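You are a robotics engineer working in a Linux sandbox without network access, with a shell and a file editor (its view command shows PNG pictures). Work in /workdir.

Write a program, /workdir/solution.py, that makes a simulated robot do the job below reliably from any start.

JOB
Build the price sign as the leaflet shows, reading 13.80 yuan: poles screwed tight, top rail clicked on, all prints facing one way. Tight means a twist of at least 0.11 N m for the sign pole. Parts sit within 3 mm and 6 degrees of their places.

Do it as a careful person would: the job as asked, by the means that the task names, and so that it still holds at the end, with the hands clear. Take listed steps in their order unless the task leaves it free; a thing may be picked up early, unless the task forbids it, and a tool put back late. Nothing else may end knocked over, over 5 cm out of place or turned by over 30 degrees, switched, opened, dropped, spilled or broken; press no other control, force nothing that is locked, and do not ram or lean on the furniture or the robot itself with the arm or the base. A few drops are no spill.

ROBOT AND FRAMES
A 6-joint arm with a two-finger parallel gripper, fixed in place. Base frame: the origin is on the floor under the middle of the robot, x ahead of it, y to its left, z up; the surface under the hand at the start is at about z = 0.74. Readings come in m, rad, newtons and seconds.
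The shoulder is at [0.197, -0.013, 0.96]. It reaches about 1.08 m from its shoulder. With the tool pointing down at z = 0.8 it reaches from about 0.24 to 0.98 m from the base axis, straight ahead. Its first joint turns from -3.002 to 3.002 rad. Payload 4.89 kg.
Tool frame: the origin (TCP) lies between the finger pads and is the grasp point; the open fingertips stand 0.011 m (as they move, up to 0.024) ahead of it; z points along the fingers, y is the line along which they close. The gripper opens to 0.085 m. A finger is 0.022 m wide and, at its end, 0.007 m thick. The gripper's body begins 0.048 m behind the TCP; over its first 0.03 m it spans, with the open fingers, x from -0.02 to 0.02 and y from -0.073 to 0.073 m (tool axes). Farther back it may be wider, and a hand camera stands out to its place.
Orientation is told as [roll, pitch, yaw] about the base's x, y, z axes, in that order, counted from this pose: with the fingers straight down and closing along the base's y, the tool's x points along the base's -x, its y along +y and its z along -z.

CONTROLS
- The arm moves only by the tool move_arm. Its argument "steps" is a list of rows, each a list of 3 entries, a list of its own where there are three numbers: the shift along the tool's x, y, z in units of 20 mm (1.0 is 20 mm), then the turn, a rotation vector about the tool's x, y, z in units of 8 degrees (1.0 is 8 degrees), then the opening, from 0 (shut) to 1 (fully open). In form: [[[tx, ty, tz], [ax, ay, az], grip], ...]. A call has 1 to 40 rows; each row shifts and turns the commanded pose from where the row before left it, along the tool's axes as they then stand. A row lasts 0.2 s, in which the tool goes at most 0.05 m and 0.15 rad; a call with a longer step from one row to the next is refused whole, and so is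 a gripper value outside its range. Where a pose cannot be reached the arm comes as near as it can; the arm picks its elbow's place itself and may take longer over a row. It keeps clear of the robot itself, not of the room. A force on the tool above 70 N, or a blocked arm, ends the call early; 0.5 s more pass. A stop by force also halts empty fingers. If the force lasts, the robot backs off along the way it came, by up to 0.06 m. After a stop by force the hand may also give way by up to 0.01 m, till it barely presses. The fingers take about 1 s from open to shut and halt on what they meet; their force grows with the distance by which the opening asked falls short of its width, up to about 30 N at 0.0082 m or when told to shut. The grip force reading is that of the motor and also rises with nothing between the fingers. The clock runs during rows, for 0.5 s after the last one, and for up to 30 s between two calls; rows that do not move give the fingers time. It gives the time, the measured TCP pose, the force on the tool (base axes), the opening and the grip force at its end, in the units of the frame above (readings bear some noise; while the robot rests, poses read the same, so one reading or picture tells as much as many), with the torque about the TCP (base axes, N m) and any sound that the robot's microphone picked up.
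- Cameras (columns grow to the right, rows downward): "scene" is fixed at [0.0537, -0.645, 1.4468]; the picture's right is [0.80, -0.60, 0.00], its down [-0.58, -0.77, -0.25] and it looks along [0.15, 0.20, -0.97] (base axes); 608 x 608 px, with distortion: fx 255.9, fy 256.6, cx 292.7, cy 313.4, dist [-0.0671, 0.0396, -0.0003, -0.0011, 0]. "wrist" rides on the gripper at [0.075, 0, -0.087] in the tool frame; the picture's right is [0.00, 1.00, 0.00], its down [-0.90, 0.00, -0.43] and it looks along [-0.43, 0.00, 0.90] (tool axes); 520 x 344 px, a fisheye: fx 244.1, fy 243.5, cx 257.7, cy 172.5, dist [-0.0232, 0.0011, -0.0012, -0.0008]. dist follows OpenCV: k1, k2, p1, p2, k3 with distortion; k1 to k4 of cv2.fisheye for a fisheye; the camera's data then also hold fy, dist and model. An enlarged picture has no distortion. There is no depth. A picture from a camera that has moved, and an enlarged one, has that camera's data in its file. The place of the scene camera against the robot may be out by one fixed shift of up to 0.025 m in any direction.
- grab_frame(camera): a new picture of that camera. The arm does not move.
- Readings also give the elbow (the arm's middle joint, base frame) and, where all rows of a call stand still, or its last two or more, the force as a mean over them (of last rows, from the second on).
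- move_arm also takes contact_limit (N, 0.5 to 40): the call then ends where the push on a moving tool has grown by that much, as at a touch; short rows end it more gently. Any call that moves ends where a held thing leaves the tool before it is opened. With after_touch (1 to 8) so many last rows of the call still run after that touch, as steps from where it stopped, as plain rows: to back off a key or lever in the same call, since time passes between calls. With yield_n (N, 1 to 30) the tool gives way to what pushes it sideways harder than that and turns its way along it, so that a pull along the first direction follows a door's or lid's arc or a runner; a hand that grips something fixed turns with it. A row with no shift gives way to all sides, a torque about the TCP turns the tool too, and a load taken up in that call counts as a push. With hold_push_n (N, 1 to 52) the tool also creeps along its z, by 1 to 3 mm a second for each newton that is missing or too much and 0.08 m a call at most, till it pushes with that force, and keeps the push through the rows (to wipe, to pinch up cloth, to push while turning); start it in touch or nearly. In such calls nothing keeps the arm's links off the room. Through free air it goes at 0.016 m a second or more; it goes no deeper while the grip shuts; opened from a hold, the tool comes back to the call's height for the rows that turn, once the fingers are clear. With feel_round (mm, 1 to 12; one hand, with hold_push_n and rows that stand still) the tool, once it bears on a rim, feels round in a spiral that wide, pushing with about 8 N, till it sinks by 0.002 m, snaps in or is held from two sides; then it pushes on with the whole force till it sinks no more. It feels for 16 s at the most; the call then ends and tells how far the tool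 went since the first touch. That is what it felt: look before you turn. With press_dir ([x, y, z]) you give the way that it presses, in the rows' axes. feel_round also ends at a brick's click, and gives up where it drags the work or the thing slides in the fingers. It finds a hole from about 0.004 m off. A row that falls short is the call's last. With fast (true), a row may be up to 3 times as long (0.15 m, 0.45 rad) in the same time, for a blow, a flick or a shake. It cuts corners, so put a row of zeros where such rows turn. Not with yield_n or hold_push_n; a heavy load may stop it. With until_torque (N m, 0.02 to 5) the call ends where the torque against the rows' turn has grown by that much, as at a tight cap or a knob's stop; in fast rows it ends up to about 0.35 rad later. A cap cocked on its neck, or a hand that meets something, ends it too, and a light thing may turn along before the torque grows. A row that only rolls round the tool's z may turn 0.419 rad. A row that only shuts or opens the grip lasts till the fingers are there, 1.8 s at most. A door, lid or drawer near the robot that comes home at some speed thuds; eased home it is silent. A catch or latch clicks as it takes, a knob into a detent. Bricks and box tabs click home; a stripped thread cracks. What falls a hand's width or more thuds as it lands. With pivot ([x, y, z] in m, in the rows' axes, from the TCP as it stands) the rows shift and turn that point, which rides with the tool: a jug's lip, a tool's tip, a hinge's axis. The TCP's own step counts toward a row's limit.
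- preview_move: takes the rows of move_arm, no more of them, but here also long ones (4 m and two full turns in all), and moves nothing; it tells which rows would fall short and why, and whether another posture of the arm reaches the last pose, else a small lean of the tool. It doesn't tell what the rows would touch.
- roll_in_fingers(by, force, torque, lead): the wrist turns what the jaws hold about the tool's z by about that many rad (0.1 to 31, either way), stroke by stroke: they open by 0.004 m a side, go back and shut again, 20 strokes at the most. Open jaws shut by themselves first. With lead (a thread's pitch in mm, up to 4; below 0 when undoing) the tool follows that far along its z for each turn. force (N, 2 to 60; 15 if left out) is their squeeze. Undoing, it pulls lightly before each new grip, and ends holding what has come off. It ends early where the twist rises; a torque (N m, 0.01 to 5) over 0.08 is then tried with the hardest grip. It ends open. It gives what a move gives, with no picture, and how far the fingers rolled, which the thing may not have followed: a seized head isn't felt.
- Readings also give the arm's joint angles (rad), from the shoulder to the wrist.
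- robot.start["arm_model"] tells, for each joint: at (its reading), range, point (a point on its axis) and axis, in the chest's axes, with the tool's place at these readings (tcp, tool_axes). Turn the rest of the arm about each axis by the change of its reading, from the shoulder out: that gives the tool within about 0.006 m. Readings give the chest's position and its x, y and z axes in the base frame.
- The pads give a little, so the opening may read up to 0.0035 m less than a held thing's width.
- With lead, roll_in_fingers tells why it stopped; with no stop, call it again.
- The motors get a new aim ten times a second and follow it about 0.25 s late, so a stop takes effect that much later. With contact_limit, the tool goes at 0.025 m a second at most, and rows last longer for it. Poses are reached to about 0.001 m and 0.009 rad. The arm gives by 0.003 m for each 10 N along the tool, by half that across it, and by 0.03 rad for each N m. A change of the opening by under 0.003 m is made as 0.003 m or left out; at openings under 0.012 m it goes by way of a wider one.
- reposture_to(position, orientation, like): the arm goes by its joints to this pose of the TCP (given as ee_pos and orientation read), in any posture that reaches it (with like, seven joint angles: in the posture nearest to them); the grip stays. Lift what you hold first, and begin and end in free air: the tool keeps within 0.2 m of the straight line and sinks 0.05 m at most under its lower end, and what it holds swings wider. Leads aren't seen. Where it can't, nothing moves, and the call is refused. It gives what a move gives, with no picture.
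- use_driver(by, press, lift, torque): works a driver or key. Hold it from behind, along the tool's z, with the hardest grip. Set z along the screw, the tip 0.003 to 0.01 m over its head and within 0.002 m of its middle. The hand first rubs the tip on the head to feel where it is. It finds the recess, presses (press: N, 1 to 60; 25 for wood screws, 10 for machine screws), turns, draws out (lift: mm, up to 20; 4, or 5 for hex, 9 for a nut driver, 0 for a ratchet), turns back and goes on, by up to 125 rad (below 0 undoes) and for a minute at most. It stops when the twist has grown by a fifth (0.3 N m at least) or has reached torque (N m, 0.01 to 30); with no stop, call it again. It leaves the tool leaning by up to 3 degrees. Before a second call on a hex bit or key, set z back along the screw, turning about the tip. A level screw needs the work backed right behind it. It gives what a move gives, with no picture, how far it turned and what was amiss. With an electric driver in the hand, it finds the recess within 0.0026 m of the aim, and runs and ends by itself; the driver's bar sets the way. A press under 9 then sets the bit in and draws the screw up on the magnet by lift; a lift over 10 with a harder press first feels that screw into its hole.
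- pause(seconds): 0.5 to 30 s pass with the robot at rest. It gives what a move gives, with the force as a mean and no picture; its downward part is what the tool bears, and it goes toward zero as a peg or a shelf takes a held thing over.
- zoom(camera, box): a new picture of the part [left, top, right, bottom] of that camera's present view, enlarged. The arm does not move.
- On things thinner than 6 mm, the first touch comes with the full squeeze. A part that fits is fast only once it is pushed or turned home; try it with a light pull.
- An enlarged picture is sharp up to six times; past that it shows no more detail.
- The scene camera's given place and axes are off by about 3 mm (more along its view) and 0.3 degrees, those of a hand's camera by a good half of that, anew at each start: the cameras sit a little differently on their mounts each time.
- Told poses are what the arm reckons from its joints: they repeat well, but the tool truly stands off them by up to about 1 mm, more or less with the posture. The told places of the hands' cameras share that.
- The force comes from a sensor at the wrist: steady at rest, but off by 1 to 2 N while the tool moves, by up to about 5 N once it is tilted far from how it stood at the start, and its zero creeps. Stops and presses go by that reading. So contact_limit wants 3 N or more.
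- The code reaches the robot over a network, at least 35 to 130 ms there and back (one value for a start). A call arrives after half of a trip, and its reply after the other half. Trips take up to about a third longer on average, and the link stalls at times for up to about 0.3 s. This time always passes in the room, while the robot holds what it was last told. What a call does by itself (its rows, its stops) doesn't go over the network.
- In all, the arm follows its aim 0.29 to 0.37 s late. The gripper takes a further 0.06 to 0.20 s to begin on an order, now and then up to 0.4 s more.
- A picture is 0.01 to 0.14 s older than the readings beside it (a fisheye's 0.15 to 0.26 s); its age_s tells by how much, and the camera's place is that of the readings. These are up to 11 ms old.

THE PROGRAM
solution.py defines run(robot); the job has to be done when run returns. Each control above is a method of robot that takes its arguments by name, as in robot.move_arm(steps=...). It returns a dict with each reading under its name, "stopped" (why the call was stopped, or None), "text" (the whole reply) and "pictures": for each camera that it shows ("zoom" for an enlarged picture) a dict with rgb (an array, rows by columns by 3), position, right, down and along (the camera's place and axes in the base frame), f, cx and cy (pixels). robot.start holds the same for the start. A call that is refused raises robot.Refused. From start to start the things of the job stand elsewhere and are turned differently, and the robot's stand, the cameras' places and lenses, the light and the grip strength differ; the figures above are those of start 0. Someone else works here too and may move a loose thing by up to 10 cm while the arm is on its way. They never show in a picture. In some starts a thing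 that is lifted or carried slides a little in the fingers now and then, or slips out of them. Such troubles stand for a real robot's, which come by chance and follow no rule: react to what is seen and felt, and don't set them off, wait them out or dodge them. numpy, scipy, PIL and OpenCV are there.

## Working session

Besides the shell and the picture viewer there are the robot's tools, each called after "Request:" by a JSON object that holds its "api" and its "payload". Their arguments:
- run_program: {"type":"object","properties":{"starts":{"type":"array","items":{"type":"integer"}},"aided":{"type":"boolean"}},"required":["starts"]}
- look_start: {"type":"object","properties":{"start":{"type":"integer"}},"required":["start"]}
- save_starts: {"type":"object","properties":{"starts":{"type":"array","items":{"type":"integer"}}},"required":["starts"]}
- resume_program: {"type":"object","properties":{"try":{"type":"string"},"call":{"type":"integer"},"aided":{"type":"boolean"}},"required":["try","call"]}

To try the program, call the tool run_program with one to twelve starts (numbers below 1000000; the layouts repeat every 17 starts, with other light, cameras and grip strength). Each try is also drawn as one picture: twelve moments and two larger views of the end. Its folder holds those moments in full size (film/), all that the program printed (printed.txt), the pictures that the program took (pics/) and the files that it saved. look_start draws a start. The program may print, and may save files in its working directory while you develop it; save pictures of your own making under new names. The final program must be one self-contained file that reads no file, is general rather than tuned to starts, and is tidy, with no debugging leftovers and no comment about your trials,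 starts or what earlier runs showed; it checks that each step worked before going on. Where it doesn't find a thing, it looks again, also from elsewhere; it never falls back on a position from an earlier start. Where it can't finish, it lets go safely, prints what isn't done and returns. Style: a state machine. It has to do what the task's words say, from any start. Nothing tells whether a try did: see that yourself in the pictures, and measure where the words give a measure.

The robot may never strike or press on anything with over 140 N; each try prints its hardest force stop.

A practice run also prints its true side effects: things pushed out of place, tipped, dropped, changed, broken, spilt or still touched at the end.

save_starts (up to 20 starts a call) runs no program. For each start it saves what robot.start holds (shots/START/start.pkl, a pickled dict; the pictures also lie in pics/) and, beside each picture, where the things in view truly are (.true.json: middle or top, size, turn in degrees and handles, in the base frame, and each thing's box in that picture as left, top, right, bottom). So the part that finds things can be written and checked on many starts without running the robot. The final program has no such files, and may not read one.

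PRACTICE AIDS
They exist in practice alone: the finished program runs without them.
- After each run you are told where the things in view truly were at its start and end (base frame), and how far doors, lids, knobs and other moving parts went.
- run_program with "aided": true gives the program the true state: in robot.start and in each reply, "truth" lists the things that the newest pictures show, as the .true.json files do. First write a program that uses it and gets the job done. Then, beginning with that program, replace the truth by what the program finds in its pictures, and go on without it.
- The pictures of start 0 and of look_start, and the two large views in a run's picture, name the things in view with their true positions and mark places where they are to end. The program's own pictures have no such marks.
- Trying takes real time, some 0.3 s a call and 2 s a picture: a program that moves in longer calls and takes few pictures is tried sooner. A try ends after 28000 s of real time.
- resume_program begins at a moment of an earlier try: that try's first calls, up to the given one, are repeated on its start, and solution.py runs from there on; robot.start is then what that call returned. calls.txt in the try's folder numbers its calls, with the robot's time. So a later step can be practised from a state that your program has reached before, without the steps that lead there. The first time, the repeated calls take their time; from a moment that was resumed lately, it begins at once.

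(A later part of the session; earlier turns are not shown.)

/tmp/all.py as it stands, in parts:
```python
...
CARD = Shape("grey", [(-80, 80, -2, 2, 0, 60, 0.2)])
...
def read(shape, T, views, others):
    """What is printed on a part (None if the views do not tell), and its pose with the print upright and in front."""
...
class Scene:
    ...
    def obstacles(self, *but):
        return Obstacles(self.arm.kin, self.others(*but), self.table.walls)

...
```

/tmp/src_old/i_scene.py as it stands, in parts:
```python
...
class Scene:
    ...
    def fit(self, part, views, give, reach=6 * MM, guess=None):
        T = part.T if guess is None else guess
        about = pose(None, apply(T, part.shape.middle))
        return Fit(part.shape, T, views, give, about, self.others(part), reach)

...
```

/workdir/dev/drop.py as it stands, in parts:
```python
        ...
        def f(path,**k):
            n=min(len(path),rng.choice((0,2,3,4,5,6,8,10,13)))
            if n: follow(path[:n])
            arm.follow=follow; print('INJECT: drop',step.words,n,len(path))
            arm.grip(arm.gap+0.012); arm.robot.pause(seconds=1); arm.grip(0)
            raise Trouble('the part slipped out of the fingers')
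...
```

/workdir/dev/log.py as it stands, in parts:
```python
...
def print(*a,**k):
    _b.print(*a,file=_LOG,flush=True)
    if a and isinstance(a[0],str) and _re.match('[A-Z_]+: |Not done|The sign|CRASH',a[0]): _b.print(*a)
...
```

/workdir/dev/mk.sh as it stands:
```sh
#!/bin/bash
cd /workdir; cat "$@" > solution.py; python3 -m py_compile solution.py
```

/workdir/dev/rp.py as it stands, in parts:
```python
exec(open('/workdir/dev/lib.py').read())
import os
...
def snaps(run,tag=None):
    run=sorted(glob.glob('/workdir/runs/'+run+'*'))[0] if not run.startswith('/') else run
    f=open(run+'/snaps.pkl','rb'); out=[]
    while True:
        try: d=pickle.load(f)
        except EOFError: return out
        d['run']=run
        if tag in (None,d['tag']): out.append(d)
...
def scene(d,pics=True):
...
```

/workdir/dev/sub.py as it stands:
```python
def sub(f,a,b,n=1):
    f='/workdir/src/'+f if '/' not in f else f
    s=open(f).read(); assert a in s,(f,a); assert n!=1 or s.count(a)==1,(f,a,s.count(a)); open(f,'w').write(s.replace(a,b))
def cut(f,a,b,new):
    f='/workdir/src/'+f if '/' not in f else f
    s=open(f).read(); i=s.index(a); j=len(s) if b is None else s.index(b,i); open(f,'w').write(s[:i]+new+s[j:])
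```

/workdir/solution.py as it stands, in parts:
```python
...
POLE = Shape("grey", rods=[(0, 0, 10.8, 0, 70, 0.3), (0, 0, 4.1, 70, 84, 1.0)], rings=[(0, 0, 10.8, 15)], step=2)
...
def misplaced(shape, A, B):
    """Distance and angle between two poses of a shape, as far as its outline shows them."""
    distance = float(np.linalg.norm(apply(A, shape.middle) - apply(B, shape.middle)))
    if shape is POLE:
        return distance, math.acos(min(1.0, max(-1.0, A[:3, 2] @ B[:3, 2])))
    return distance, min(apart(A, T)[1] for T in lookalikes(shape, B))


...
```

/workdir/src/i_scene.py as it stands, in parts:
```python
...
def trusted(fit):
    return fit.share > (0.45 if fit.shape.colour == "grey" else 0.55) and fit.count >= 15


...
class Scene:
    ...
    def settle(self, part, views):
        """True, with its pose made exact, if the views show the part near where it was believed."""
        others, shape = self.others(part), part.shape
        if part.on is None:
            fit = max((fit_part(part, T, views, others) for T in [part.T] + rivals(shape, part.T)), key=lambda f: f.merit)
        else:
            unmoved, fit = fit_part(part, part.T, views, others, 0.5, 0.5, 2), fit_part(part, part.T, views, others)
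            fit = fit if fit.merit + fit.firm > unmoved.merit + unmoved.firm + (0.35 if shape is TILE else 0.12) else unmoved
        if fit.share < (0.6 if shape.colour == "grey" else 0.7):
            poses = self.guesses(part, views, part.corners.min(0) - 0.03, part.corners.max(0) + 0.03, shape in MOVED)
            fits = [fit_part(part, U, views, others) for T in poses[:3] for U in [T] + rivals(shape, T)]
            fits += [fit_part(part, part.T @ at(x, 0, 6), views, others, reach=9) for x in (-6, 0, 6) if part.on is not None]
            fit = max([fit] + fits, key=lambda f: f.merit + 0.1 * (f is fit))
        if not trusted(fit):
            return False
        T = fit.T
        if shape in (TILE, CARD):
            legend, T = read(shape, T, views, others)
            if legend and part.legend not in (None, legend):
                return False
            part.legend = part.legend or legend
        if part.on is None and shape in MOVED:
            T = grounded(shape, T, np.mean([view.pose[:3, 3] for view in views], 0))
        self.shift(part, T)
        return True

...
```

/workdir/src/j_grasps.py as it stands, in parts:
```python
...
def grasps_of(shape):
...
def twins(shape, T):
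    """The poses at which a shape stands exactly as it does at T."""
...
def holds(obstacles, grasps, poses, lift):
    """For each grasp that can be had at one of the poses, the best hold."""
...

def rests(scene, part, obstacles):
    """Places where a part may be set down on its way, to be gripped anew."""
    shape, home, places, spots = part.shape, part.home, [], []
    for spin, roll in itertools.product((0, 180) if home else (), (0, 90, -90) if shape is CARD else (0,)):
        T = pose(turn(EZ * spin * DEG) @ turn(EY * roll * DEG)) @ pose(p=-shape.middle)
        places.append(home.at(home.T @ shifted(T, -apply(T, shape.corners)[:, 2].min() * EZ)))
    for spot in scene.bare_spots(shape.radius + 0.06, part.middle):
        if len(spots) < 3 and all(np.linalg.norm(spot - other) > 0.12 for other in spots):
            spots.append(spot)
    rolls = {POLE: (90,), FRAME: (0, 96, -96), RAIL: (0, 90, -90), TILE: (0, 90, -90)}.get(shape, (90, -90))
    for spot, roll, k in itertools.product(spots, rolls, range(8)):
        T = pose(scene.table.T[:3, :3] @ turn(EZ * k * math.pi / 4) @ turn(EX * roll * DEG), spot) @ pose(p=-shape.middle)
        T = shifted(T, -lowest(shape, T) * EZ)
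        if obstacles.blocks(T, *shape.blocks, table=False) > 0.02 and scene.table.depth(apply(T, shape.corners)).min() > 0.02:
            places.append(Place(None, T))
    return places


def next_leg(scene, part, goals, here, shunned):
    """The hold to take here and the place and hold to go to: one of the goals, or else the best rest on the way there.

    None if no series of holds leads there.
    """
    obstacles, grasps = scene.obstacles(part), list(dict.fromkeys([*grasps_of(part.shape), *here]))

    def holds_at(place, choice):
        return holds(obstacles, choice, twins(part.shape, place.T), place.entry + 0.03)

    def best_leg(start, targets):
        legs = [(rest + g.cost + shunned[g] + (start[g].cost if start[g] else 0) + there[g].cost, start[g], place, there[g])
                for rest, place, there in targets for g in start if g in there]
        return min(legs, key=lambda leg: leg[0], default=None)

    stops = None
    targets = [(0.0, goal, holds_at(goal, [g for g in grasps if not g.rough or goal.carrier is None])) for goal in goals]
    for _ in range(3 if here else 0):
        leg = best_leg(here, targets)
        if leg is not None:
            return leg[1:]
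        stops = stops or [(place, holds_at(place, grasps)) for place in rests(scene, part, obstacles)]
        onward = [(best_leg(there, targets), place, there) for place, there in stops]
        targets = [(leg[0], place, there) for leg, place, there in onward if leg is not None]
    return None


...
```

```bash
cd /workdir; python3 - <<'EOF'
import sys; sys.path.insert(0,'/workdir/dev')
from sub import *
sub('j_grasps.py','''def rests(scene, part, obstacles):
    """Places where a part may be set down on its way, to be gripped anew."""
    shape, home, places, spots = part.shape, part.home, [], []
    for spin, roll in itertools.product((0, 180) if home else (), (0, 90, -90) if shape is CARD else (0,)):
''','''def rests(scene, part, obstacles, goals=()):
    """Places where a part may be set down on its way, to be gripped anew. The card may stand on end in either slot."""
    shape, places, spots = part.shape, [], []
    slots = [(part.home, 0)] if part.home else []
    if shape is CARD:
        slots += itertools.product([part.home, *goals], (90, -90))
    for (home, roll), spin in itertools.product(slots, (0, 180)):
''')
sub('j_grasps.py','rests(scene, part, obstacles)]','rests(scene, part, obstacles, goals)]')
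EOF
cat > dev/t_z.py <<'EOF'
exec(open('/workdir/dev/rp.py').read())
for run in ('033_start24','033_start22','033_start29','033_start18'):
    ds=[d for d in snaps(run,'plan') if d['parts'][d['part']][0]=='name card']
    for d in ds[2:3]+ds[-3:]:
        sc=scene(d,False); p=sc.part; t0=time.time(); out=[]
        for _ in range(4):
            here=holds(sc.obstacles(p),grasps_of(p.shape),twins(p.shape,p.T),0.045)
            leg=next_leg(sc,p,[sc.goal],here,collections.Counter())
            if leg is None: out.append('none %d'%len(here)); break
            a,pl,b=leg; p.T=b.T; out.append('goal' if pl is sc.goal else pl.carrier.name if pl.carrier else 'table')
            if pl is sc.goal: break
        print(run,d['call'],out,'%.0fs'%(time.time()-t0),flush=True)
EOF
python3 dev/t_z.py
```

```text
033_start24 1165 ['table', 'frame', 'goal'] 16s
033_start24 1471 ['frame', 'goal'] 9s
033_start24 1488 ['frame', 'goal'] 8s
033_start24 1505 ['frame', 'goal'] 7s
033_start22 817 ['table', 'frame', 'goal'] 21s
033_start22 1053 ['frame', 'goal'] 10s
033_start22 1070 ['frame', 'goal'] 9s
033_start22 1087 ['table', 'frame', 'goal'] 20s
033_start29 904 ['frame', 'goal'] 10s
033_start29 1210 ['frame', 'goal'] 12s
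033_start29 1227 ['frame', 'goal'] 13s
033_start29 1244 ['frame', 'goal'] 11s
033_start18 843 ['none 0'] 0s
033_start18 928 ['table', 'card holder', 'goal'] 16s
033_start18 945 ['table', 'card holder', 'goal'] 19s
033_start18 962 ['table', 'card holder', 'goal'] 17s
```

```bash
cd /workdir; for s in 27 23 20; do echo "--- $s"; dev/lg 033_start$s 130 | awk '/INJECT: drop screw/{c++} c>=1' | grep -E "POLE|guesses|^[A-Z_]+: " | tail -n +1 | head -24; done; echo; echo "all OK pole settle fits"; for r in runs/03[23]_*; do grep -h "settle POLE OK" $r/log.txt; done | awk '{e=($0~/ERR!/)?"bad":"good"; print e,$6,$7,$8}' | sort -k1,1 -k2,2n | awk '{a[$1]=a[$1]" "$2"/"$3; n[$1]++} END{for(k in a) print k,n[k],substr(a[k],1,700)}'
```

```text
--- 27
INJECT: drop screw on the second pole 4 16
PLACE: the part slipped out of the fingers
 guesses pole 
 guesses pole [355 588 843] [363 586 825] [363 586 845] [363 591 827] [365 586 831]
 guesses pole [350 595 760]
 fit 23 settle POLE BAD 0.10 0.18 12 [ 2.6 -3.2 -3.7] [-6.3 -2.7 0. ] ERR! [ -6.3 -34.9 -19.9] tilt 90/0
 guesses pole 
 fit 24 settle POLE BAD 0.25 0.27 43 [ 6.6 -2.4 -1. ] [-8.8 -4.3 -0. ] ERR! [ -3.2 -9. -29.3] tilt 163/0
 guesses pole [350 589 764] [349 603 773] [355 597 763] [359 600 758] [352 585 760]
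 fit 25 settle POLE BAD 0.40 0.33 49 [0.8 0.2 2.2] [ 4.6 9.4 -0. ] ERR! [16.6 28.9 -7.8] tilt 112/0
 guesses pole [376 580 801] [362 585 831] [375 590 797] [366 583 797] [364 585 780]
 guesses pole 
 fit 26 settle POLE OK 0.47 0.44 84 [-1.3 0. -4.7] [0.4 6.4 0.1] ERR! [ 3.1 -10.8 6.7] tilt 153/0
 guesses pole [367 607 764] [374 604 761]
 fit 28 settle POLE BAD 0.43 0.48 75 [ 6.7 8.3 -1.5] [ 7.3 -5.5 -0. ] ERR! [ 4.8 12.6 -10.9] tilt 35/0
 guesses pole 
 guesses pole [363 592 800] [359 582 801] [364 591 811]
 guesses pole 
 fit 29 settle POLE BAD 0.24 0.27 41 [ 0.6 -0.6 -7.1] [-3.1 1.1 -0. ] ERR! [ -2.4 -10.4 5.9] tilt 155/0
 guesses pole [371 603 775]
 fit 30 settle POLE BAD 0.31 0.35 56 [-2.4 0.6 -4.2] [ 1.3 6.4 -0. ] ERR! [ 1.7 -11.8 7.6] tilt 153/0
 guesses pole 
 fit 31 settle POLE BAD 0.21 0.24 38 [-1.9 2.9 -2.6] [2.6 0.2 0. ] ERR! [ 0. -18.1 7.9] tilt 130/0
 guesses pole [362 586 833] [361 576 801] [371 588 835] [374 581 807] [359 584 799]
--- 23
INJECT: drop screw on the first pole 13 18
PLACE: the part slipped out of the fingers
 guesses pole [422 514 754] [417 509 752] [418 511 763]
 fit 12 settle POLE OK 0.82 0.78 175 [ 1.3 -4. 0.3] [-1. -0.3 -3.9] ERR [ 0.3 -0.8 0.9] tilt 90/90
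 fit 14 settle POLE OK 0.86 0.84 191 [ 0.1 0.6 -0.2] [ 0.3 0.6 -2.2] ERR [ 0.7 -0. 0.9] tilt 91/90
 fit 15 approach POLE OK 0.75 0.75 85 [0.1 1.4 0.3] [-0. -0.2 0. ] ERR [-0.4 0.8 1.2] tilt 90/90
 fit 16 inspect POLE OK 0.88 0.85 61 [0.3 0.1 0.3] [ 0.1 -0.4 0. ] ERR [ 0.6 0.1 -0.2] tilt 1/0
 fit 18 approach POLE OK 0.97 0.96 92 [0.5 0.4 0. ] [ 0.1 -0.3 0. ] ERR [-0.1 -0.1 0.2] tilt 0/0
 fit 20 settle POLE OK 0.93 0.93 111 [ 0.8 -0.2 0.2] [ 0.1 -0.2 -0. ] ERR [ 0.3 0.5 -1.1] tilt 0/0
 fit 21 settle POLE OK 0.87 0.84 184 [-0.2 -1.5 0.3] [-1.5 0.8 -1.6] ERR [0.3 0.6 0.3] tilt 91/90
 fit 22 approach POLE OK 0.77 0.78 87 [-0.5 0.5 1.3] [0.6 0.1 0. ] ERR [-0.6 0.4 1.5] tilt 90/90
INJECT: drop screw on the second pole 10 32
PLACE: the part slipped out of the fingers
 guesses pole [376 619 771]
 guesses pole [395 635 776] [380 640 760]
 fit 23 settle POLE BAD 0.16 0.19 22 [ 8.4 15.6 -2.1] [17.7 -7. 0. ] ERR! [-10.2 24.6 29.1] tilt 107/0
 guesses pole [397 626 803] [404 620 805] [395 610 799]
 guesses pole 
 fit 24 settle POLE BAD 0.12 0.14 18 [2.5 2.9 0.8] [ 1.6 -4.4 -0. ] ERR! [-0.3 -9.4 10.3] tilt 153/0
 guesses pole 
 fit 25 settle POLE BAD 0.34 0.28 61 [-0.2 0. 0.4] [-2.7 4.6 2. ] ERR! [ 2.8 -8. 6.2] tilt 159/0
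 guesses pole 
 fit 26 settle POLE BAD 0.21 0.25 34 [-0.5 0.4 3.9] [ 3.1 -2.8 0.6] ERR! [ -0.8 -11.8 2.7] tilt 157/0
 guesses pole [408 621 795] [397 627 787] [396 626 781]
--- 20
INJECT: drop screw on the second pole 6 26
PLACE: the part slipped out of the fingers
 guesses pole 
 guesses pole [371 590 799] [384 595 799] [389 602 803] [379 579 798] [385 586 794]
 guesses pole 
 fit 18 settle POLE BAD 0.24 0.39 41 [ 2.3 -1.3 1.9] [ 2.9 -1.6 -0.2] ERR! [ 0.4 -13.2 15.9] tilt 152/0
 guesses pole 
 fit 19 settle POLE BAD 0.30 0.33 48 [-1.1 -0.8 4.4] [-3.7 -1. 1.5] ERR! [-0.2 -7.5 2.1] tilt 161/0
 guesses pole [373 565 748]
 fit 20 settle POLE OK 0.63 0.56 74 [-0.7 -4. -1.7] [-0.3 0.6 0.1] ERR! [22.3 42.6 -1.7] tilt 90/0
 guesses pole [404 607 807]
 fit 22 settle POLE BAD 0.53 0.63 9 [1.9 2.2 5.9] [ 0.7 -1.8 -0. ] ERR! [-26.3 0.8 25.2] tilt 61/0
 guesses pole 
 guesses pole [370 585 801] [379 599 799] [389 602 804] [378 580 797] [381 588 797]
 guesses pole 
 fit 23 settle POLE BAD 0.31 0.34 61 [4.9 0.3 2.3] [ 6.8 -4. -0.1] ERR! [ -2.5 -16.4 3. ] tilt 144/0
 guesses pole 
 fit 24 settle POLE BAD 0.25 0.30 46 [ 0.1 -3.1 2.3] [ 0. -1.9 0. ] ERR! [ 1.6 -14.6 3. ] tilt 151/0
 guesses pole [373 566 749]
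 fit 25 settle POLE OK 0.59 0.52 75 [ 1. -3.4 -1.2] [-1.6 -0.3 -0. ] ERR! [ 8.8 48.2 -1.5] tilt 90/0
 fit 26 approach POLE OK 0.57 0.57 34 [-0.2 0.6 2.4] [0.4 0.2 0. ] ERR! [-36. 34. 0.3] tilt 90/0
TAKE: the fingers did not close on the pole
 guesses pole [385 587 834] [365 573 864] [361 565 883] [368 584 852] [397 590 827]
 fit 28 settle POLE BAD 1.00 0.91 9 [-0.3 -0.3 0.2] [-4.5 5.8 -0. ] ERR! [-9.4 8.9 72.2] tilt 27/0

all OK pole settle fits
good 137  0.66/0.74 0.69/0.75 0.70/0.77 0.70/145 0.72/150 0.75/0.73 0.75/159 0.76/0.81 0.79/0.75 0.79/161 0.79/169 0.80/160 0.81/0.83 0.81/165 0.81/169 0.82/0.78 0.82/0.82 0.83/0.84 0.83/173 0.83/173 0.83/178 0.84/0.82 0.84/0.83 0.84/0.87 0.85/0.82 0.85/0.84 0.85/0.88 0.85/171 0.85/172 0.85/179 0.85/183 0.86/0.83 0.86/0.84 0.86/0.88 0.86/178 0.86/180 0.87/0.84 0.87/0.87 0.87/0.89 0.87/178 0.87/179 0.87/180 0.87/182 0.87/185 0.87/193 0.88/0.83 0.88/0.85 0.88/0.86 0.88/0.88 0.88/0.90 0.88/177 0.88/181 0.88/186 0.89/0.86 0.89/0.88 0.89/0.88 0.89/0.89 0.89/0.90 0.89/0.91 0.89/0.93 0.89/187 0.89/187 0.89/188 0.90/0.87 0.90/0.88 0.90/0.89 0.90/0.90 0.90/0.90 0.90/108 0.90/185 0.90/186 0.91/0.89 0.91/0.90 0
bad 27  0.45/0.51 0.46/0.38 0.46/0.39 0.47/0.44 0.48/0.38 0.48/0.45 0.48/0.49 0.50/0.51 0.51/0.50 0.51/0.54 0.53/0.50 0.53/0.52 0.53/0.58 0.54/0.58 0.56/0.55 0.56/0.56 0.58/0.57 0.59/0.52 0.61/0.59 0.63/0.56 0.73/0.73 0.79/0.68 0.86/0.75 0.86/0.77 0.90/0.79 0.95/0.91 0.98/0.94
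```

```bash
cd /workdir; cat > dev/st.py <<'EOF'
import sys,glob,re,collections,numpy as np
D=collections.defaultdict(lambda:[[],[],[]])
for pat in sys.argv[1:]:
  for r in sorted(glob.glob('/workdir/runs/'+pat+'*')):
    for l in open(r+'/log.txt'):
        m=re.match(r'\s+fit (\d+) (\w+) (\w+) (OK|BAD) ([\d.]+) ([\d.]+) (\d+) .*?(ERR!?) \[(.*?)\] tilt (\d+)/(\d+)',l)
        if not m: continue
        n,c,s,ok,sh,fi,cnt,e,v,t0,t1=m.groups(); err=np.linalg.norm([float(x) for x in v.split()]); t0,t1=int(t0),int(t1)
        bad=err>3.5 or abs(min(t0,180-t0)-min(t1,180-t1))>6
        if ok=='OK': D[c,s][bad].append((float(sh),float(fi),err,r.split('start')[1][:4]+':'+n))
        elif not bad: D[c,s][2].append((float(sh),int(cnt),r.split('start')[1][:4]+':'+n))
for k,(g,b,x) in sorted(D.items()):
    print(*k,len(g),'share',np.percentile([a[0] for a in g] or [0],(0,3,20)).round(2),'err95 %.1f'%np.percentile([a[2] for a in g] or [0],95))
    if b: print('    accepted wrong',len(b),' '.join('%.2f/%.0f(%s)'%(a[0],a[2],a[3]) for a in sorted(b)[::-1][:9]))
    if x: print('    refused right',len(x),' '.join('%.2f/%d(%s)'%a for a in sorted(x)[:7]))
EOF
python3 dev/st.py 033
```

```text
Traceback (most recent call last):
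  File "/workdir/dev/st.py", line 10, in <module>
    if ok=='OK': D[c,s][bad].append((float(sh),float(fi),err,r.split('start')[1][:4]+':'+n))
                 ~~~~~~^^^^^
TypeError: list indices must be integers or slices, not numpy.bool
```

```bash
cd /workdir; sed -i 's/D\[c,s\]\[bad\]/D[c,s][int(bad)]/' dev/st.py; python3 dev/st.py 033
```

```text
approach CARD 11 share [0.88 0.9  0.99] err95 1.6
approach FRAME 24 share [0.63 0.71 0.89] err95 1.5
approach POLE 57 share [0.64 0.71 0.82] err95 2.0
    accepted wrong 6 0.77/49(27:62) 0.67/32(27:54) 0.57/50(20:26) 0.55/43(20:50) 0.53/47(20:53) 0.52/29(20:41)
approach RAIL 23 share [0.7  0.75 0.81] err95 1.6
    refused right 1 0.17/15(17:76)
approach STAR 9 share [0.88 0.88 0.88] err95 2.2
approach TILE 71 share [0.56 0.62 0.78] err95 1.7
calibrate BASE 12 share [0.65 0.68 0.78] err95 2.5
calibrate FRAME 12 share [0.74 0.77 0.84] err95 2.1
calibrate POLE 17 share [0.73 0.74 0.77] err95 3.0
    accepted wrong 7 0.83/14(22:7) 0.82/6(20:7) 0.77/6(25:7) 0.76/5(18:6) 0.73/5(18:7) 0.71/4(17:6) 0.71/14(24:7)
calibrate RAIL 7 share [0.72 0.73 0.78] err95 2.4
    accepted wrong 5 0.97/3(24:4) 0.79/1(23:4) 0.78/1(22:4) 0.75/4(18:4) 0.71/4(32:4)
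inspect CARD 5 share [0.91 0.92 0.96] err95 2.0
    accepted wrong 1 0.95/4(16:153)
inspect FRAME 40 share [0.73 0.74 0.76] err95 2.2
inspect POLE 34 share [0.74 0.79 0.87] err95 2.5
inspect RAIL 23 share [0.65 0.68 0.89] err95 2.7
    accepted wrong 5 0.99/4(22:100) 0.94/4(22:99) 0.94/4(18:99) 0.94/4(19:99) 0.90/4(18:100)
inspect STAR 9 share [0.84 0.84 0.86] err95 2.3
inspect TILE 77 share [0.88 0.93 0.99] err95 1.7
line_up BASE 21 share [0.94 0.95 0.97] err95 2.0
line_up CLOSED_FRAME 7 share [0.65 0.68 0.82] err95 1.3
line_up FRAME 48 share [0.61 0.65 0.8 ] err95 1.6
line_up STAND 8 share [0.93 0.93 0.95] err95 2.0
settle BASE 67 share [0.74 0.83 0.96] err95 2.2
settle CARD 97 share [0.65 0.74 0.85] err95 2.0
    accepted wrong 3 0.88/5(19:136) 0.64/20(25:86) 0.55/23(25:89)
settle CLOSED_FRAME 46 share [0.82 0.86 0.9 ] err95 1.8
settle FRAME 112 share [0.62 0.7  0.84] err95 1.9
settle POLE 70 share [0.66 0.7  0.85] err95 1.8
    accepted wrong 27 0.98/14(23:82) 0.95/14(23:84) 0.90/11(23:80) 0.86/12(23:28) 0.86/11(23:57) 0.79/55(19:12) 0.73/52(27:32) 0.63/48(20:20) 0.61/45(20:55)
settle RAIL 39 share [0.68 0.75 0.84] err95 2.5
settle STAND 75 share [0.77 0.82 0.94] err95 2.4
settle STAR 20 share [0.77 0.79 0.83] err95 1.5
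settle TILE 136 share [0.59 0.71 0.85] err95 1.8
```

```bash
cd /workdir; python3 - <<'EOF'
import sys; sys.path.insert(0,'/workdir/dev')
from sub import *
sub('i_scene.py','''    return fit.share > (0.45 if fit.shape.colour == "grey" else 0.55) and fit.count >= 15''','''    return fit.share > (0.6 if fit.shape is POLE else 0.55) and fit.count >= 15''')
sub('i_scene.py','''        if fit.share < (0.6 if shape.colour == "grey" else 0.7):''','''        if fit.share < 0.7:''')
sub('i_scene.py','''        if not trusted(fit):
            return False
        T = fit.T
''','''        T, thickness = fit.T, (shape.high - shape.low).min()
        taken = any(other.shape is shape and misplaced(shape, other.T, T)[0] < 0.8 * thickness for other in others)
        if not trusted(fit) or taken:
            return False
''')
EOF
dev/mk.sh src/[a-l]_*.py dev/log.py; wc -l solution.py
```

```text
2465 solution.py
```

Request:
{"api": "run_program", "payload": {"starts": [37,38,39,40,41,42,43,44,45,46,47,48], "aided": true}}

```text
start 37: the program ran to its end; ended at 1229 s after 588 calls; force stops 0; side effects: none; picture: runs/034_start37/film.png
truly, at the start (base frame, m): sign base middle [0.399, 0.655, 0.752], turned 74.0 degrees; price frame middle [0.69, 0.823, 0.782], turned -175.0 degrees; yuan tile middle [0.226, 0.729, 0.781], turned -1.0 degrees; number one tile middle [0.146, 0.811, 0.781], turned -1.0 degrees; number three tile middle [0.064, 0.733, 0.781], turned -1.0 degrees; number eight tile middle [0.092, 0.812, 0.781], turned -1.0 degrees; number zero tile middle [0.172, 0.73, 0.781], turned -1.0 degrees; name card middle [0.748, 0.593, 0.782], turned -19.0 degrees; orange starburst middle [0.858, 0.515, 0.795], turned -19.0 degrees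; sign pole middle [0.571, 0.481, 0.751], turned -78.0 degrees; sign pole middle [0.779, 0.474, 0.751], turned 133.0 degrees; top rail middle [0.637, 0.69, 0.751], turned 7.0 degrees
truly, at the end (base frame, m): sign base middle [0.4, 0.657, 0.752], turned 74.0 degrees; price frame middle [0.4, 0.658, 0.864], turned -106.0 degrees; yuan tile middle [0.424, 0.741, 0.867], turned -106.0 degrees; number one tile middle [0.413, 0.702, 0.867], turned -106.0 degrees; number three tile middle [0.401, 0.663, 0.867], turned -106.0 degrees; number eight tile middle [0.387, 0.614, 0.867], turned -106.0 degrees; number zero tile middle [0.376, 0.574, 0.867], turned -106.0 degrees; name card middle [0.406, 0.679, 0.939], turned -106.0 degrees; orange starburst middle [0.375, 0.569, 0.952], turned -106.0 degrees; sign pole middle [0.38, 0.59, 0.794], turned -126.0 degrees; sign pole middle [0.419, 0.724, 0.794], turned -35.0 degrees; top rail middle [0.4, 0.658, 0.913], turned -106.0 degrees; number seven tile middle [0.118, 0.731, 0.781], turned -1.0 degrees; number five tile middle [0.2, 0.81, 0.781], turned -1.0 degrees; tile holder middle [0.146, 0.771, 0.754], turned -1.0 degrees
The sign is built.

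start 38: the program ran to its end; ended at 1365 s after 683 calls; force stops 0; side effects: none; picture: runs/034_start38/film.png
truly, at the start (base frame, m): sign base middle [0.511, 0.467, 0.752], turned -58.0 degrees; price frame middle [0.795, 0.711, 0.782], turned -6.0 degrees; yuan tile middle [0.32, 0.453, 0.781], turned 6.0 degrees; number one tile middle [0.231, 0.524, 0.781], turned 6.0 degrees; number three tile middle [0.159, 0.436, 0.781], turned 6.0 degrees; number eight tile middle [0.178, 0.518, 0.781], turned 6.0 degrees; number zero tile middle [0.267, 0.447, 0.781], turned 6.0 degrees; name card middle [0.724, 0.472, 0.782], turned 11.0 degrees; orange starburst middle [0.858, 0.461, 0.795], turned 11.0 degrees; sign pole middle [0.536, 0.711, 0.751], turned 41.0 degrees; sign pole middle [0.56, 0.632, 0.751], turned 9.0 degrees; top rail middle [0.814, 0.597, 0.751], turned 170.0 degrees; number seven tile middle [0.213, 0.441, 0.781], turned 6.0 degrees; number five tile middle [0.285, 0.529, 0.781], turned 6.0 degrees
truly, at the end (base frame, m): sign base middle [0.511, 0.467, 0.752], turned -58.0 degrees; price frame middle [0.511, 0.467, 0.864], turned -58.0 degrees; yuan tile middle [0.464, 0.54, 0.867], turned -58.0 degrees; number one tile middle [0.486, 0.506, 0.867], turned -57.0 degrees; number three tile middle [0.508, 0.471, 0.867], turned -57.0 degrees; name card middle [0.5, 0.487, 0.939], turned -58.0 degrees; orange starburst middle [0.56, 0.389, 0.952], turned -58.0 degrees; sign pole middle [0.548, 0.408, 0.794], turned -135.0 degrees; sign pole middle [0.474, 0.527, 0.794], turned -26.0 degrees; top rail middle [0.511, 0.467, 0.913], turned -58.0 degrees; number five tile middle [0.285, 0.529, 0.781], turned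 6.0 degrees; number seven tile middle [0.213, 0.441, 0.781], turned 6.0 degrees; tile holder middle [0.236, 0.484, 0.754], turned 6.0 degrees
PLACE: the top rail is not in the fingers as it should be
TAKE: the part slipped out of the fingers
The sign is built.

start 39: the program ran to its end; ended at 1323 s after 596 calls; force stops 0; side effects: none; picture: runs/034_start39/film.png
truly, at the start (base frame, m): sign base middle [0.436, 0.599, 0.752], turned -96.0 degrees; price frame middle [0.652, 0.771, 0.782], turned -18.0 degrees; yuan tile middle [0.247, 0.698, 0.781], turned 6.0 degrees; number one tile middle [0.158, 0.769, 0.781], turned 6.0 degrees; number three tile middle [0.086, 0.681, 0.781], turned 6.0 degrees; number eight tile middle [0.104, 0.763, 0.781], turned 6.0 degrees; number zero tile middle [0.193, 0.692, 0.781], turned 6.0 degrees; name card middle [0.628, 0.619, 0.782], turned 9.0 degrees; orange starburst middle [0.762, 0.602, 0.795], turned 9.0 degrees; sign pole middle [0.301, 0.544, 0.751], turned 31.0 degrees; sign pole middle [0.699, 0.509, 0.751], turned 51.0 degrees; top rail middle [0.637, 0.482, 0.751], turned 174.0 degrees
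truly, at the end (base frame, m): sign base middle [0.435, 0.599, 0.752], turned -95.0 degrees; price frame middle [0.435, 0.599, 0.864], turned -95.0 degrees; yuan tile middle [0.443, 0.686, 0.867], turned -95.0 degrees; number one tile middle [0.439, 0.645, 0.867], turned -95.0 degrees; number three tile middle [0.435, 0.605, 0.867], turned -95.0 degrees; number eight tile middle [0.431, 0.553, 0.867], turned -95.0 degrees; number zero tile middle [0.426, 0.512, 0.867], turned -96.0 degrees; name card middle [0.437, 0.622, 0.939], turned -95.0 degrees; orange starburst middle [0.427, 0.508, 0.952], turned -95.0 degrees; sign pole middle [0.442, 0.669, 0.794], turned -137.0 degrees; sign pole middle [0.429, 0.529, 0.794], turned -81.0 degrees; top rail middle [0.435, 0.599, 0.913], turned -95.0 degrees; number seven tile middle [0.14, 0.686, 0.781], turned 6.0 degrees; number five tile middle [0.212, 0.775, 0.781], turned 6.0 degrees; tile holder middle [0.162, 0.729, 0.754], turned 6.0 degrees
PLACE: the starburst has shifted in the fingers
The sign is built.

start 40: the program ran to its end; ended at 1269 s after 630 calls; force stops 0; side effects: none; picture: runs/034_start40/film.png
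truly, at the start (base frame, m): sign base middle [0.369, 0.682, 0.752], turned 115.0 degrees; price frame middle [0.657, 0.81, 0.782], turned 98.0 degrees; yuan tile middle [0.206, 0.677, 0.781], turned 12.0 degrees; number one tile middle [0.11, 0.738, 0.781], turned 12.0 degrees; number three tile middle [0.047, 0.643, 0.781], turned 12.0 degrees; number eight tile middle [0.057, 0.727, 0.781], turned 12.0 degrees; number zero tile middle [0.153, 0.666, 0.781], turned 12.0 degrees; name card middle [0.668, 0.571, 0.782], turned -1.0 degrees; orange starburst middle [0.798, 0.531, 0.795], turned -1.0 degrees; sign pole middle [0.554, 0.772, 0.751], turned -11.0 degrees; sign pole middle [0.542, 0.427, 0.751], turned -31.0 degrees; top rail middle [0.659, 0.649, 0.751], turned 179.0 degrees; number seven tile middle [0.1, 0.654, 0.781], turned 12.0 degrees; number five tile middle [0.163, 0.75, 0.781], turned 12.0 degrees; tile holder middle [0.118, 0.7, 0.754], turned 12.0 degrees; leaflet middle [0.316, 0.93, 0.873], turned 5.0 degrees
truly, at the end (base frame, m): sign base middle [0.369, 0.681, 0.752], turned 114.0 degrees; price frame middle [0.368, 0.681, 0.864], turned -66.0 degrees; yuan tile middle [0.333, 0.761, 0.867], turned -66.0 degrees; number one tile middle [0.35, 0.724, 0.867], turned -66.0 degrees; number three tile middle [0.366, 0.686, 0.867], turned -66.0 degrees; number eight tile middle [0.387, 0.639, 0.867], turned -66.0 degrees; number zero tile middle [0.404, 0.602, 0.867], turned -66.0 degrees; name card middle [0.359, 0.701, 0.939], turned -66.0 degrees; orange starburst middle [0.406, 0.598, 0.952], turned -65.0 degrees; sign pole middle [0.397, 0.617, 0.794], turned -123.0 degrees; sign pole middle [0.34, 0.745, 0.794], turned -110.0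 degrees; top rail middle [0.368, 0.681, 0.913], turned -66.0 degrees; number seven tile middle [0.1, 0.655, 0.781], turned 12.0 degrees; number five tile middle [0.163, 0.75, 0.781], turned 12.0 degrees; tile holder middle [0.118, 0.7, 0.754], turned 12.0 degrees
TAKE: the part slipped out of the fingers
The sign is built.

start 41: the program ran to its end; ended at 1415 s after 722 calls; force stops 0; side effects: none; picture: runs/034_start41/film.png
truly, at the start (base frame, m): sign base middle [0.509, 0.584, 0.752], turned 16.0 degrees; price frame middle [0.769, 0.62, 0.782], turned -2.0 degrees; yuan tile middle [0.256, 0.44, 0.781], turned -7.0 degrees; number one tile middle [0.185, 0.529, 0.781], turned -7.0 degrees; number three tile middle [0.095, 0.459, 0.781], turned -7.0 degrees; number eight tile middle [0.131, 0.535, 0.781], turned -7.0 degrees; number zero tile middle [0.203, 0.446, 0.781], turned -7.0 degrees; name card middle [0.747, 0.546, 0.782], turned -11.0 degrees; orange starburst middle [0.868, 0.485, 0.795], turned -11.0 degrees; sign pole middle [0.407, 0.347, 0.751], turned 76.0 degrees; sign pole middle [0.835, 0.665, 0.751], turned -14.0 degrees; top rail middle [0.866, 0.385, 0.751], turned 179.0 degrees; number seven tile middle [0.149, 0.453, 0.781], turned -7.0 degrees; number five tile middle [0.239, 0.523, 0.781], turned -7.0 degrees; tile holder middle [0.18, 0.49, 0.754], turned -7.0 degrees
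truly, at the end (base frame, m): sign base middle [0.507, 0.583, 0.752], turned 16.0 degrees; price frame middle [0.507, 0.584, 0.864], turned 16.0 degrees; name card middle [0.486, 0.58, 0.939], turned 16.0 degrees; orange starburst middle [0.595, 0.609, 0.952], turned 16.0 degrees; sign pole middle [0.575, 0.603, 0.794], turned -132.0 degrees; sign pole middle [0.44, 0.564, 0.794], turned -144.0 degrees; top rail middle [0.507, 0.584, 0.913], turned 16.0 degrees; number five tile middle [0.239, 0.523, 0.781], turned -7.0 degrees; number seven tile middle [0.149, 0.453, 0.781], turned -7.0 degrees; tile holder middle [0.18, 0.49, 0.754], turned -7.0 degrees
TAKE: the part slipped out of the fingers
PLACE: the part slipped out of the fingers
The sign is built.

start 42: the program ran to its end; ended at 1052 s after 498 calls; force stops 0; side effects: none; picture: runs/034_start42/film.png
truly, at the start (base frame, m): sign base middle [0.437, 0.565, 0.752], turned -64.0 degrees; price frame middle [0.784, 0.627, 0.782], turned 9.0 degrees; yuan tile middle [0.234, 0.514, 0.781], turned 24.0 degrees; number one tile middle [0.128, 0.554, 0.781], turned 24.0 degrees; number three tile middle [0.087, 0.447, 0.781], turned 24.0 degrees; number eight tile middle [0.078, 0.531, 0.781], turned 24.0 degrees; number zero tile middle [0.185, 0.492, 0.781], turned 24.0 degrees; name card middle [0.689, 0.401, 0.782], turned -4.0 degrees; orange starburst middle [0.816, 0.355, 0.795], turned -4.0 degrees; sign pole middle [0.914, 0.435, 0.751], turned 166.0 degrees; sign pole middle [0.522, 0.393, 0.751], turned -20.0 degrees; top rail middle [0.7, 0.529, 0.755], turned -6.0 degrees; number seven tile middle [0.136, 0.47, 0.781], turned 24.0 degrees; number five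 tile middle [0.177, 0.576, 0.781], turned 24.0 degrees; tile holder middle [0.144, 0.517, 0.754], turned 24.0 degrees
truly, at the end (base frame, m): sign base middle [0.437, 0.565, 0.752], turned -64.0 degrees; price frame middle [0.436, 0.565, 0.864], turned -64.0 degrees; yuan tile middle [0.398, 0.643, 0.867], turned -64.0 degrees; number one tile middle [0.416, 0.606, 0.867], turned -64.0 degrees; number three tile middle [0.434, 0.57, 0.867], turned -63.0 degrees; number eight tile middle [0.457, 0.524, 0.867], turned -64.0 degrees; number zero tile middle [0.474, 0.487, 0.867], turned -64.0 degrees; name card middle [0.428, 0.586, 0.939], turned -64.0 degrees; orange starburst middle [0.477, 0.483, 0.952], turned -64.0 degrees; sign pole middle [0.406, 0.628, 0.794], turned -127.0 degrees; sign pole middle [0.467, 0.502, 0.794], turned -138.0 degrees; top rail middle [0.436, 0.565, 0.913], turned -64.0 degrees; number five tile middle [0.177, 0.576, 0.781], turned 24.0 degrees; number seven tile middle [0.136, 0.47, 0.781], turned 24.0 degrees; tile holder middle [0.144, 0.517, 0.754], turned 24.0 degrees
The sign is built.

start 43: the program ran to its end; ended at 1308 s after 628 calls; force stops 0; side effects: none; picture: runs/034_start43/film.png
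truly, at the start (base frame, m): sign base middle [0.588, 0.139, 0.752], turned -126.0 degrees; price frame middle [0.845, -0.136, 0.782], turned -103.0 degrees; yuan tile middle [0.684, 0.37, 0.781], turned -84.0 degrees; number one tile middle [0.755, 0.459, 0.781], turned -84.0 degrees; number three tile middle [0.667, 0.531, 0.781], turned -84.0 degrees; number eight tile middle [0.75, 0.513, 0.781], turned -84.0 degrees; number zero tile middle [0.679, 0.424, 0.781], turned -84.0 degrees; name card middle [0.568, -0.1, 0.782], turned -84.0 degrees; orange starburst middle [0.545, -0.233, 0.795], turned -84.0 degrees; sign pole middle [0.887, -0.172, 0.751], turned 123.0 degrees; sign pole middle [0.766, 0.034, 0.751], turned 130.0 degrees; top rail middle [0.722, -0.215, 0.751], turned 80.0 degrees; number seven tile middle [0.673, 0.477, 0.781], turned -84.0 degrees
truly, at the end (base frame, m): sign base middle [0.589, 0.139, 0.752], turned -126.0 degrees; price frame middle [0.589, 0.139, 0.864], turned -126.0 degrees; yuan tile middle [0.639, 0.21, 0.867], turned -126.0 degrees; number one tile middle [0.616, 0.177, 0.867], turned -126.0 degrees; number three tile middle [0.591, 0.144, 0.867], turned -126.0 degrees; number eight tile middle [0.562, 0.102, 0.867], turned -126.0 degrees; number zero tile middle [0.537, 0.068, 0.867], turned -126.0 degrees; name card middle [0.602, 0.157, 0.939], turned -126.0 degrees; orange starburst middle [0.535, 0.065, 0.952], turned -126.0 degrees; sign pole middle [0.629, 0.195, 0.794], turned 25.0 degrees; sign pole middle [0.548, 0.082, 0.794], turned -9.0 degrees; top rail middle [0.589, 0.139, 0.913], turned -126.0 degrees; card holder middle [0.547, -0.142, 0.756], turned -84.0 degrees
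PLACE: the part slipped out of the fingers
The sign is built.

start 44: the program ran to its end; ended at 1286 s after 622 calls; force stops 0; side effects: none; picture: runs/034_start44/film.png
truly, at the start (base frame, m): sign base middle [0.363, 0.652, 0.752], turned -84.0 degrees; price frame middle [0.689, 0.709, 0.782], turned 1.0 degrees; yuan tile middle [0.152, 0.554, 0.781], turned -5.0 degrees; number one tile middle [0.078, 0.641, 0.781], turned -5.0 degrees; number three tile middle [-0.01, 0.568, 0.781], turned -5.0 degrees; number eight tile middle [0.024, 0.645, 0.781], turned -5.0 degrees; number zero tile middle [0.098, 0.559, 0.781], turned -5.0 degrees; name card middle [0.672, 0.548, 0.782], turned 0.0 degrees; orange starburst middle [0.802, 0.51, 0.795], turned 0.0 degrees; sign pole middle [0.764, 0.593, 0.751], turned 95.0 degrees; sign pole middle [0.795, 0.446, 0.754], turned -40.0 degrees; top rail middle [0.693, 0.641, 0.755], turned -2.0 degrees; number five tile middle [0.132, 0.636, 0.781], turned -5.0 degrees; number seven tile middle [0.044, 0.563, 0.781], turned -5.0 degrees; tile holder middle [0.075, 0.601, 0.754], turned -5.0 degrees
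truly, at the end (base frame, m): sign base middle [0.363, 0.652, 0.752], turned -84.0 degrees; price frame middle [0.363, 0.652, 0.864], turned -84.0 degrees; yuan tile middle [0.354, 0.739, 0.867], turned -84.0 degrees; number one tile middle [0.358, 0.698, 0.867], turned -84.0 degrees; number three tile middle [0.363, 0.658, 0.867], turned -84.0 degrees; number eight tile middle [0.368, 0.606, 0.867], turned -84.0 degrees; number zero tile middle [0.372, 0.566, 0.867], turned -84.0 degrees; name card middle [0.363, 0.674, 0.939], turned -84.0 degrees; orange starburst middle [0.373, 0.561, 0.952], turned -84.0 degrees; sign pole middle [0.37, 0.582, 0.794], turned 178.0 degrees; sign pole middle [0.355, 0.721, 0.794], turned -70.0 degrees; top rail middle [0.363, 0.652, 0.913], turned -84.0 degrees; card holder middle [0.712, 0.523, 0.756], turned 0.0 degrees; leaflet middle [0.422, 0.918, 0.873], turned -13.0 degrees
TAKE: the part slipped out of the fingers
The sign is built.

start 45: the program ran to its end; ended at 1422 s after 694 calls; force stops 0; side effects: none; picture: runs/034_start45/film.png
truly, at the start (base frame, m): sign base middle [0.431, 0.58, 0.752], turned 159.0 degrees; price frame middle [0.741, 0.725, 0.782], turned 30.0 degrees; yuan tile middle [0.221, 0.447, 0.781], turned -1.0 degrees; number one tile middle [0.141, 0.528, 0.781], turned -1.0 degrees; number three tile middle [0.059, 0.449, 0.781], turned -1.0 degrees; number eight tile middle [0.087, 0.529, 0.781], turned -1.0 degrees; number zero tile middle [0.167, 0.448, 0.781], turned -1.0 degrees; name card middle [0.665, 0.469, 0.782], turned 5.0 degrees; orange starburst middle [0.798, 0.443, 0.795], turned 5.0 degrees; sign pole middle [0.886, 0.407, 0.751],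 turned 83.0 degrees; sign pole middle [0.413, 0.444, 0.751], turned 33.0 degrees; top rail middle [0.704, 0.581, 0.751], turned -11.0 degrees; card holder middle [0.707, 0.447, 0.756], turned 5.0 degrees; number five tile middle [0.195, 0.527, 0.781], turned -1.0 degrees
truly, at the end (base frame, m): sign base middle [0.431, 0.579, 0.752], turned 159.0 degrees; price frame middle [0.431, 0.579, 0.864], turned -21.0 degrees; name card middle [0.41, 0.587, 0.939], turned -21.0 degrees; orange starburst middle [0.516, 0.547, 0.952], turned -20.0 degrees; sign pole middle [0.496, 0.554, 0.794], turned -97.0 degrees; sign pole middle [0.366, 0.604, 0.794], turned -105.0 degrees; top rail middle [0.431, 0.579, 0.913], turned -21.0 degrees; number five tile middle [0.195, 0.527, 0.781], turned -1.0 degrees; number seven tile middle [0.113, 0.448, 0.781], turned -1.0 degrees
TAKE: the pole is no longer where it was
PLACE: the pole has shifted in the fingers
PLACE: the frame is no longer where it was
PLACE: the frame is no longer where it was
PLACE: the frame is no longer where it was
The sign is built.

start 46: the program ran to its end; ended at 1235 s after 575 calls; force stops 0; side effects: none; picture: runs/034_start46/film.png
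truly, at the start (base frame, m): sign base middle [0.329, 0.468, 0.752], turned -15.0 degrees; price frame middle [0.801, 0.75, 0.782], turned 159.0 degrees; yuan tile middle [0.265, 0.69, 0.781], turned 9.0 degrees; number one tile middle [0.173, 0.756, 0.781], turned 9.0 degrees; number three tile middle [0.106, 0.664, 0.781], turned 9.0 degrees; number eight tile middle [0.119, 0.747, 0.781], turned 9.0 degrees; number zero tile middle [0.212, 0.681, 0.781], turned 9.0 degrees; name card middle [0.664, 0.521, 0.782], turned 3.0 degrees; orange starburst middle [0.796, 0.491, 0.795], turned 3.0 degrees; sign pole middle [0.501, 0.495, 0.751], turned 141.0 degrees; sign pole middle [0.812, 0.617, 0.751], turned 180.0 degrees; top rail middle [0.615, 0.623, 0.755], turned -20.0 degrees; number seven tile middle [0.159, 0.672, 0.781], turned 9.0 degrees; tile holder middle [0.179, 0.717, 0.754], turned 9.0 degrees; number five tile middle [0.226, 0.765, 0.781], turned 9.0 degrees
truly, at the end (base frame, m): sign base middle [0.328, 0.468, 0.752], turned -16.0 degrees; price frame middle [0.328, 0.468, 0.864], turned -16.0 degrees; yuan tile middle [0.245, 0.492, 0.867], turned -16.0 degrees; number one tile middle [0.284, 0.48, 0.867], turned -15.0 degrees; number three tile middle [0.323, 0.47, 0.867], turned -16.0 degrees; number eight tile middle [0.372, 0.456, 0.867], turned -16.0 degrees; number zero tile middle [0.411, 0.445, 0.867], turned -16.0 degrees; name card middle [0.307, 0.474, 0.939], turned -16.0 degrees; orange starburst middle [0.416, 0.444, 0.952], turned -16.0 degrees; sign pole middle [0.395, 0.449, 0.794], turned -152.0 degrees; sign pole middle [0.261, 0.487, 0.794], turned -133.0 degrees; top rail middle [0.328, 0.468, 0.913], turned -16.0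 degrees; leaflet middle [0.45, 0.94, 0.873], turned -1.0 degrees; card holder middle [0.706, 0.498, 0.756], turned 3.0 degrees; number five tile middle [0.226, 0.765, 0.781], turned 9.0 degrees
PLACE: the part slipped out of the fingers
The sign is built.

start 47: the program ran to its end; ended at 1112 s after 495 calls; force stops 0; side effects: none; picture: runs/034_start47/film.png
truly, at the start (base frame, m): sign base middle [0.38, 0.655, 0.752], turned -34.0 degrees; price frame middle [0.647, 0.713, 0.782], turned -170.0 degrees; yuan tile middle [0.18, 0.616, 0.781], turned 3.0 degrees; number one tile middle [0.095, 0.692, 0.781], turned 3.0 degrees; number three tile middle [0.018, 0.608, 0.781], turned 3.0 degrees; number eight tile middle [0.041, 0.689, 0.781], turned 3.0 degrees; number zero tile middle [0.126, 0.613, 0.781], turned 3.0 degrees; name card middle [0.666, 0.511, 0.782], turned -8.0 degrees; orange starburst middle [0.79, 0.456, 0.795], turned -8.0 degrees; sign pole middle [0.828, 0.508, 0.763], turned 105.0 degrees; sign pole middle [0.486, 0.407, 0.751], turned -41.0 degrees; top rail middle [0.704, 0.589, 0.755], turned -3.0 degrees; number seven tile middle [0.072, 0.611, 0.781], turned 3.0 degrees; number five tile middle [0.149, 0.695, 0.781], turned 3.0 degrees; tile holder middle [0.097, 0.652, 0.754], turned 3.0 degrees
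truly, at the end (base frame, m): sign base middle [0.38, 0.655, 0.752], turned -34.0 degrees; price frame middle [0.38, 0.655, 0.864], turned -34.0 degrees; yuan tile middle [0.308, 0.703, 0.867], turned -34.0 degrees; number one tile middle [0.341, 0.68, 0.867], turned -34.0 degrees; number three tile middle [0.376, 0.657, 0.867], turned -34.0 degrees; number eight tile middle [0.417, 0.629, 0.867], turned -34.0 degrees; number zero tile middle [0.452, 0.606, 0.867], turned -34.0 degrees; name card middle [0.361, 0.667, 0.939], turned -34.0 degrees; orange starburst middle [0.456, 0.603, 0.952], turned -34.0 degrees; sign pole middle [0.438, 0.615, 0.794], turned -63.0 degrees; sign pole middle [0.322, 0.694, 0.794], turned -123.0 degrees; top rail middle [0.38, 0.655, 0.913], turned -34.0 degrees; number five tile middle [0.149, 0.695, 0.781], turned 3.0 degrees; number seven tile middle [0.072, 0.611, 0.781], turned 3.0 degrees; tile holder middle [0.097, 0.652, 0.754], turned 3.0 degrees
The sign is built.

start 48: the program ran to its end; ended at 1155 s after 570 calls; force stops 0; side effects: none; picture: runs/034_start48/film.png
truly, at the start (base frame, m): sign base middle [0.375, 0.58, 0.752], turned 83.0 degrees; price frame middle [0.604, 0.792, 0.782], turned -174.0 degrees; yuan tile middle [0.138, 0.549, 0.781], turned -17.0 degrees; number one tile middle [0.085, 0.649, 0.781], turned -17.0 degrees; number three tile middle [-0.016, 0.597, 0.781], turned -17.0 degrees; number eight tile middle [0.033, 0.665, 0.781], turned -17.0 degrees; number zero tile middle [0.087, 0.565, 0.781], turned -17.0 degrees; name card middle [0.662, 0.556, 0.782], turned 17.0 degrees; orange starburst middle [0.797, 0.558, 0.795], turned 17.0 degrees;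 sign pole middle [0.353, 0.723, 0.754], turned 101.0 degrees; sign pole middle [0.492, 0.516, 0.751], turned 63.0 degrees; top rail middle [0.639, 0.699, 0.751], turned -163.0 degrees; number seven tile middle [0.035, 0.581, 0.781], turned -17.0 degrees; tile holder middle [0.073, 0.611, 0.754], turned -17.0 degrees; number five tile middle [0.136, 0.633, 0.781], turned -17.0 degrees
truly, at the end (base frame, m): sign base middle [0.375, 0.58, 0.752], turned 83.0 degrees; price frame middle [0.375, 0.581, 0.864], turned -97.0 degrees; yuan tile middle [0.385, 0.667, 0.867], turned -97.0 degrees; number one tile middle [0.381, 0.626, 0.867], turned -97.0 degrees; number three tile middle [0.376, 0.585, 0.867], turned -97.0 degrees; number eight tile middle [0.369, 0.535, 0.867], turned -97.0 degrees; number zero tile middle [0.365, 0.494, 0.867], turned -97.0 degrees; name card middle [0.378, 0.602, 0.939], turned -97.0 degrees; orange starburst middle [0.364, 0.489, 0.952], turned -97.0 degrees; sign pole middle [0.366, 0.511, 0.794], turned 23.0 degrees; sign pole middle [0.383, 0.65, 0.794], turned -119.0 degrees; top rail middle [0.375, 0.581, 0.913], turned -97.0 degrees; number seven tile middle [0.035, 0.581, 0.781], turned -17.0 degrees; number five tile middle [0.136, 0.633, 0.781], turned -17.0 degrees; tile holder middle [0.073, 0.611, 0.754], turned -17.0 degrees
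PLACE: the frame is no longer where it was
The sign is built.
```

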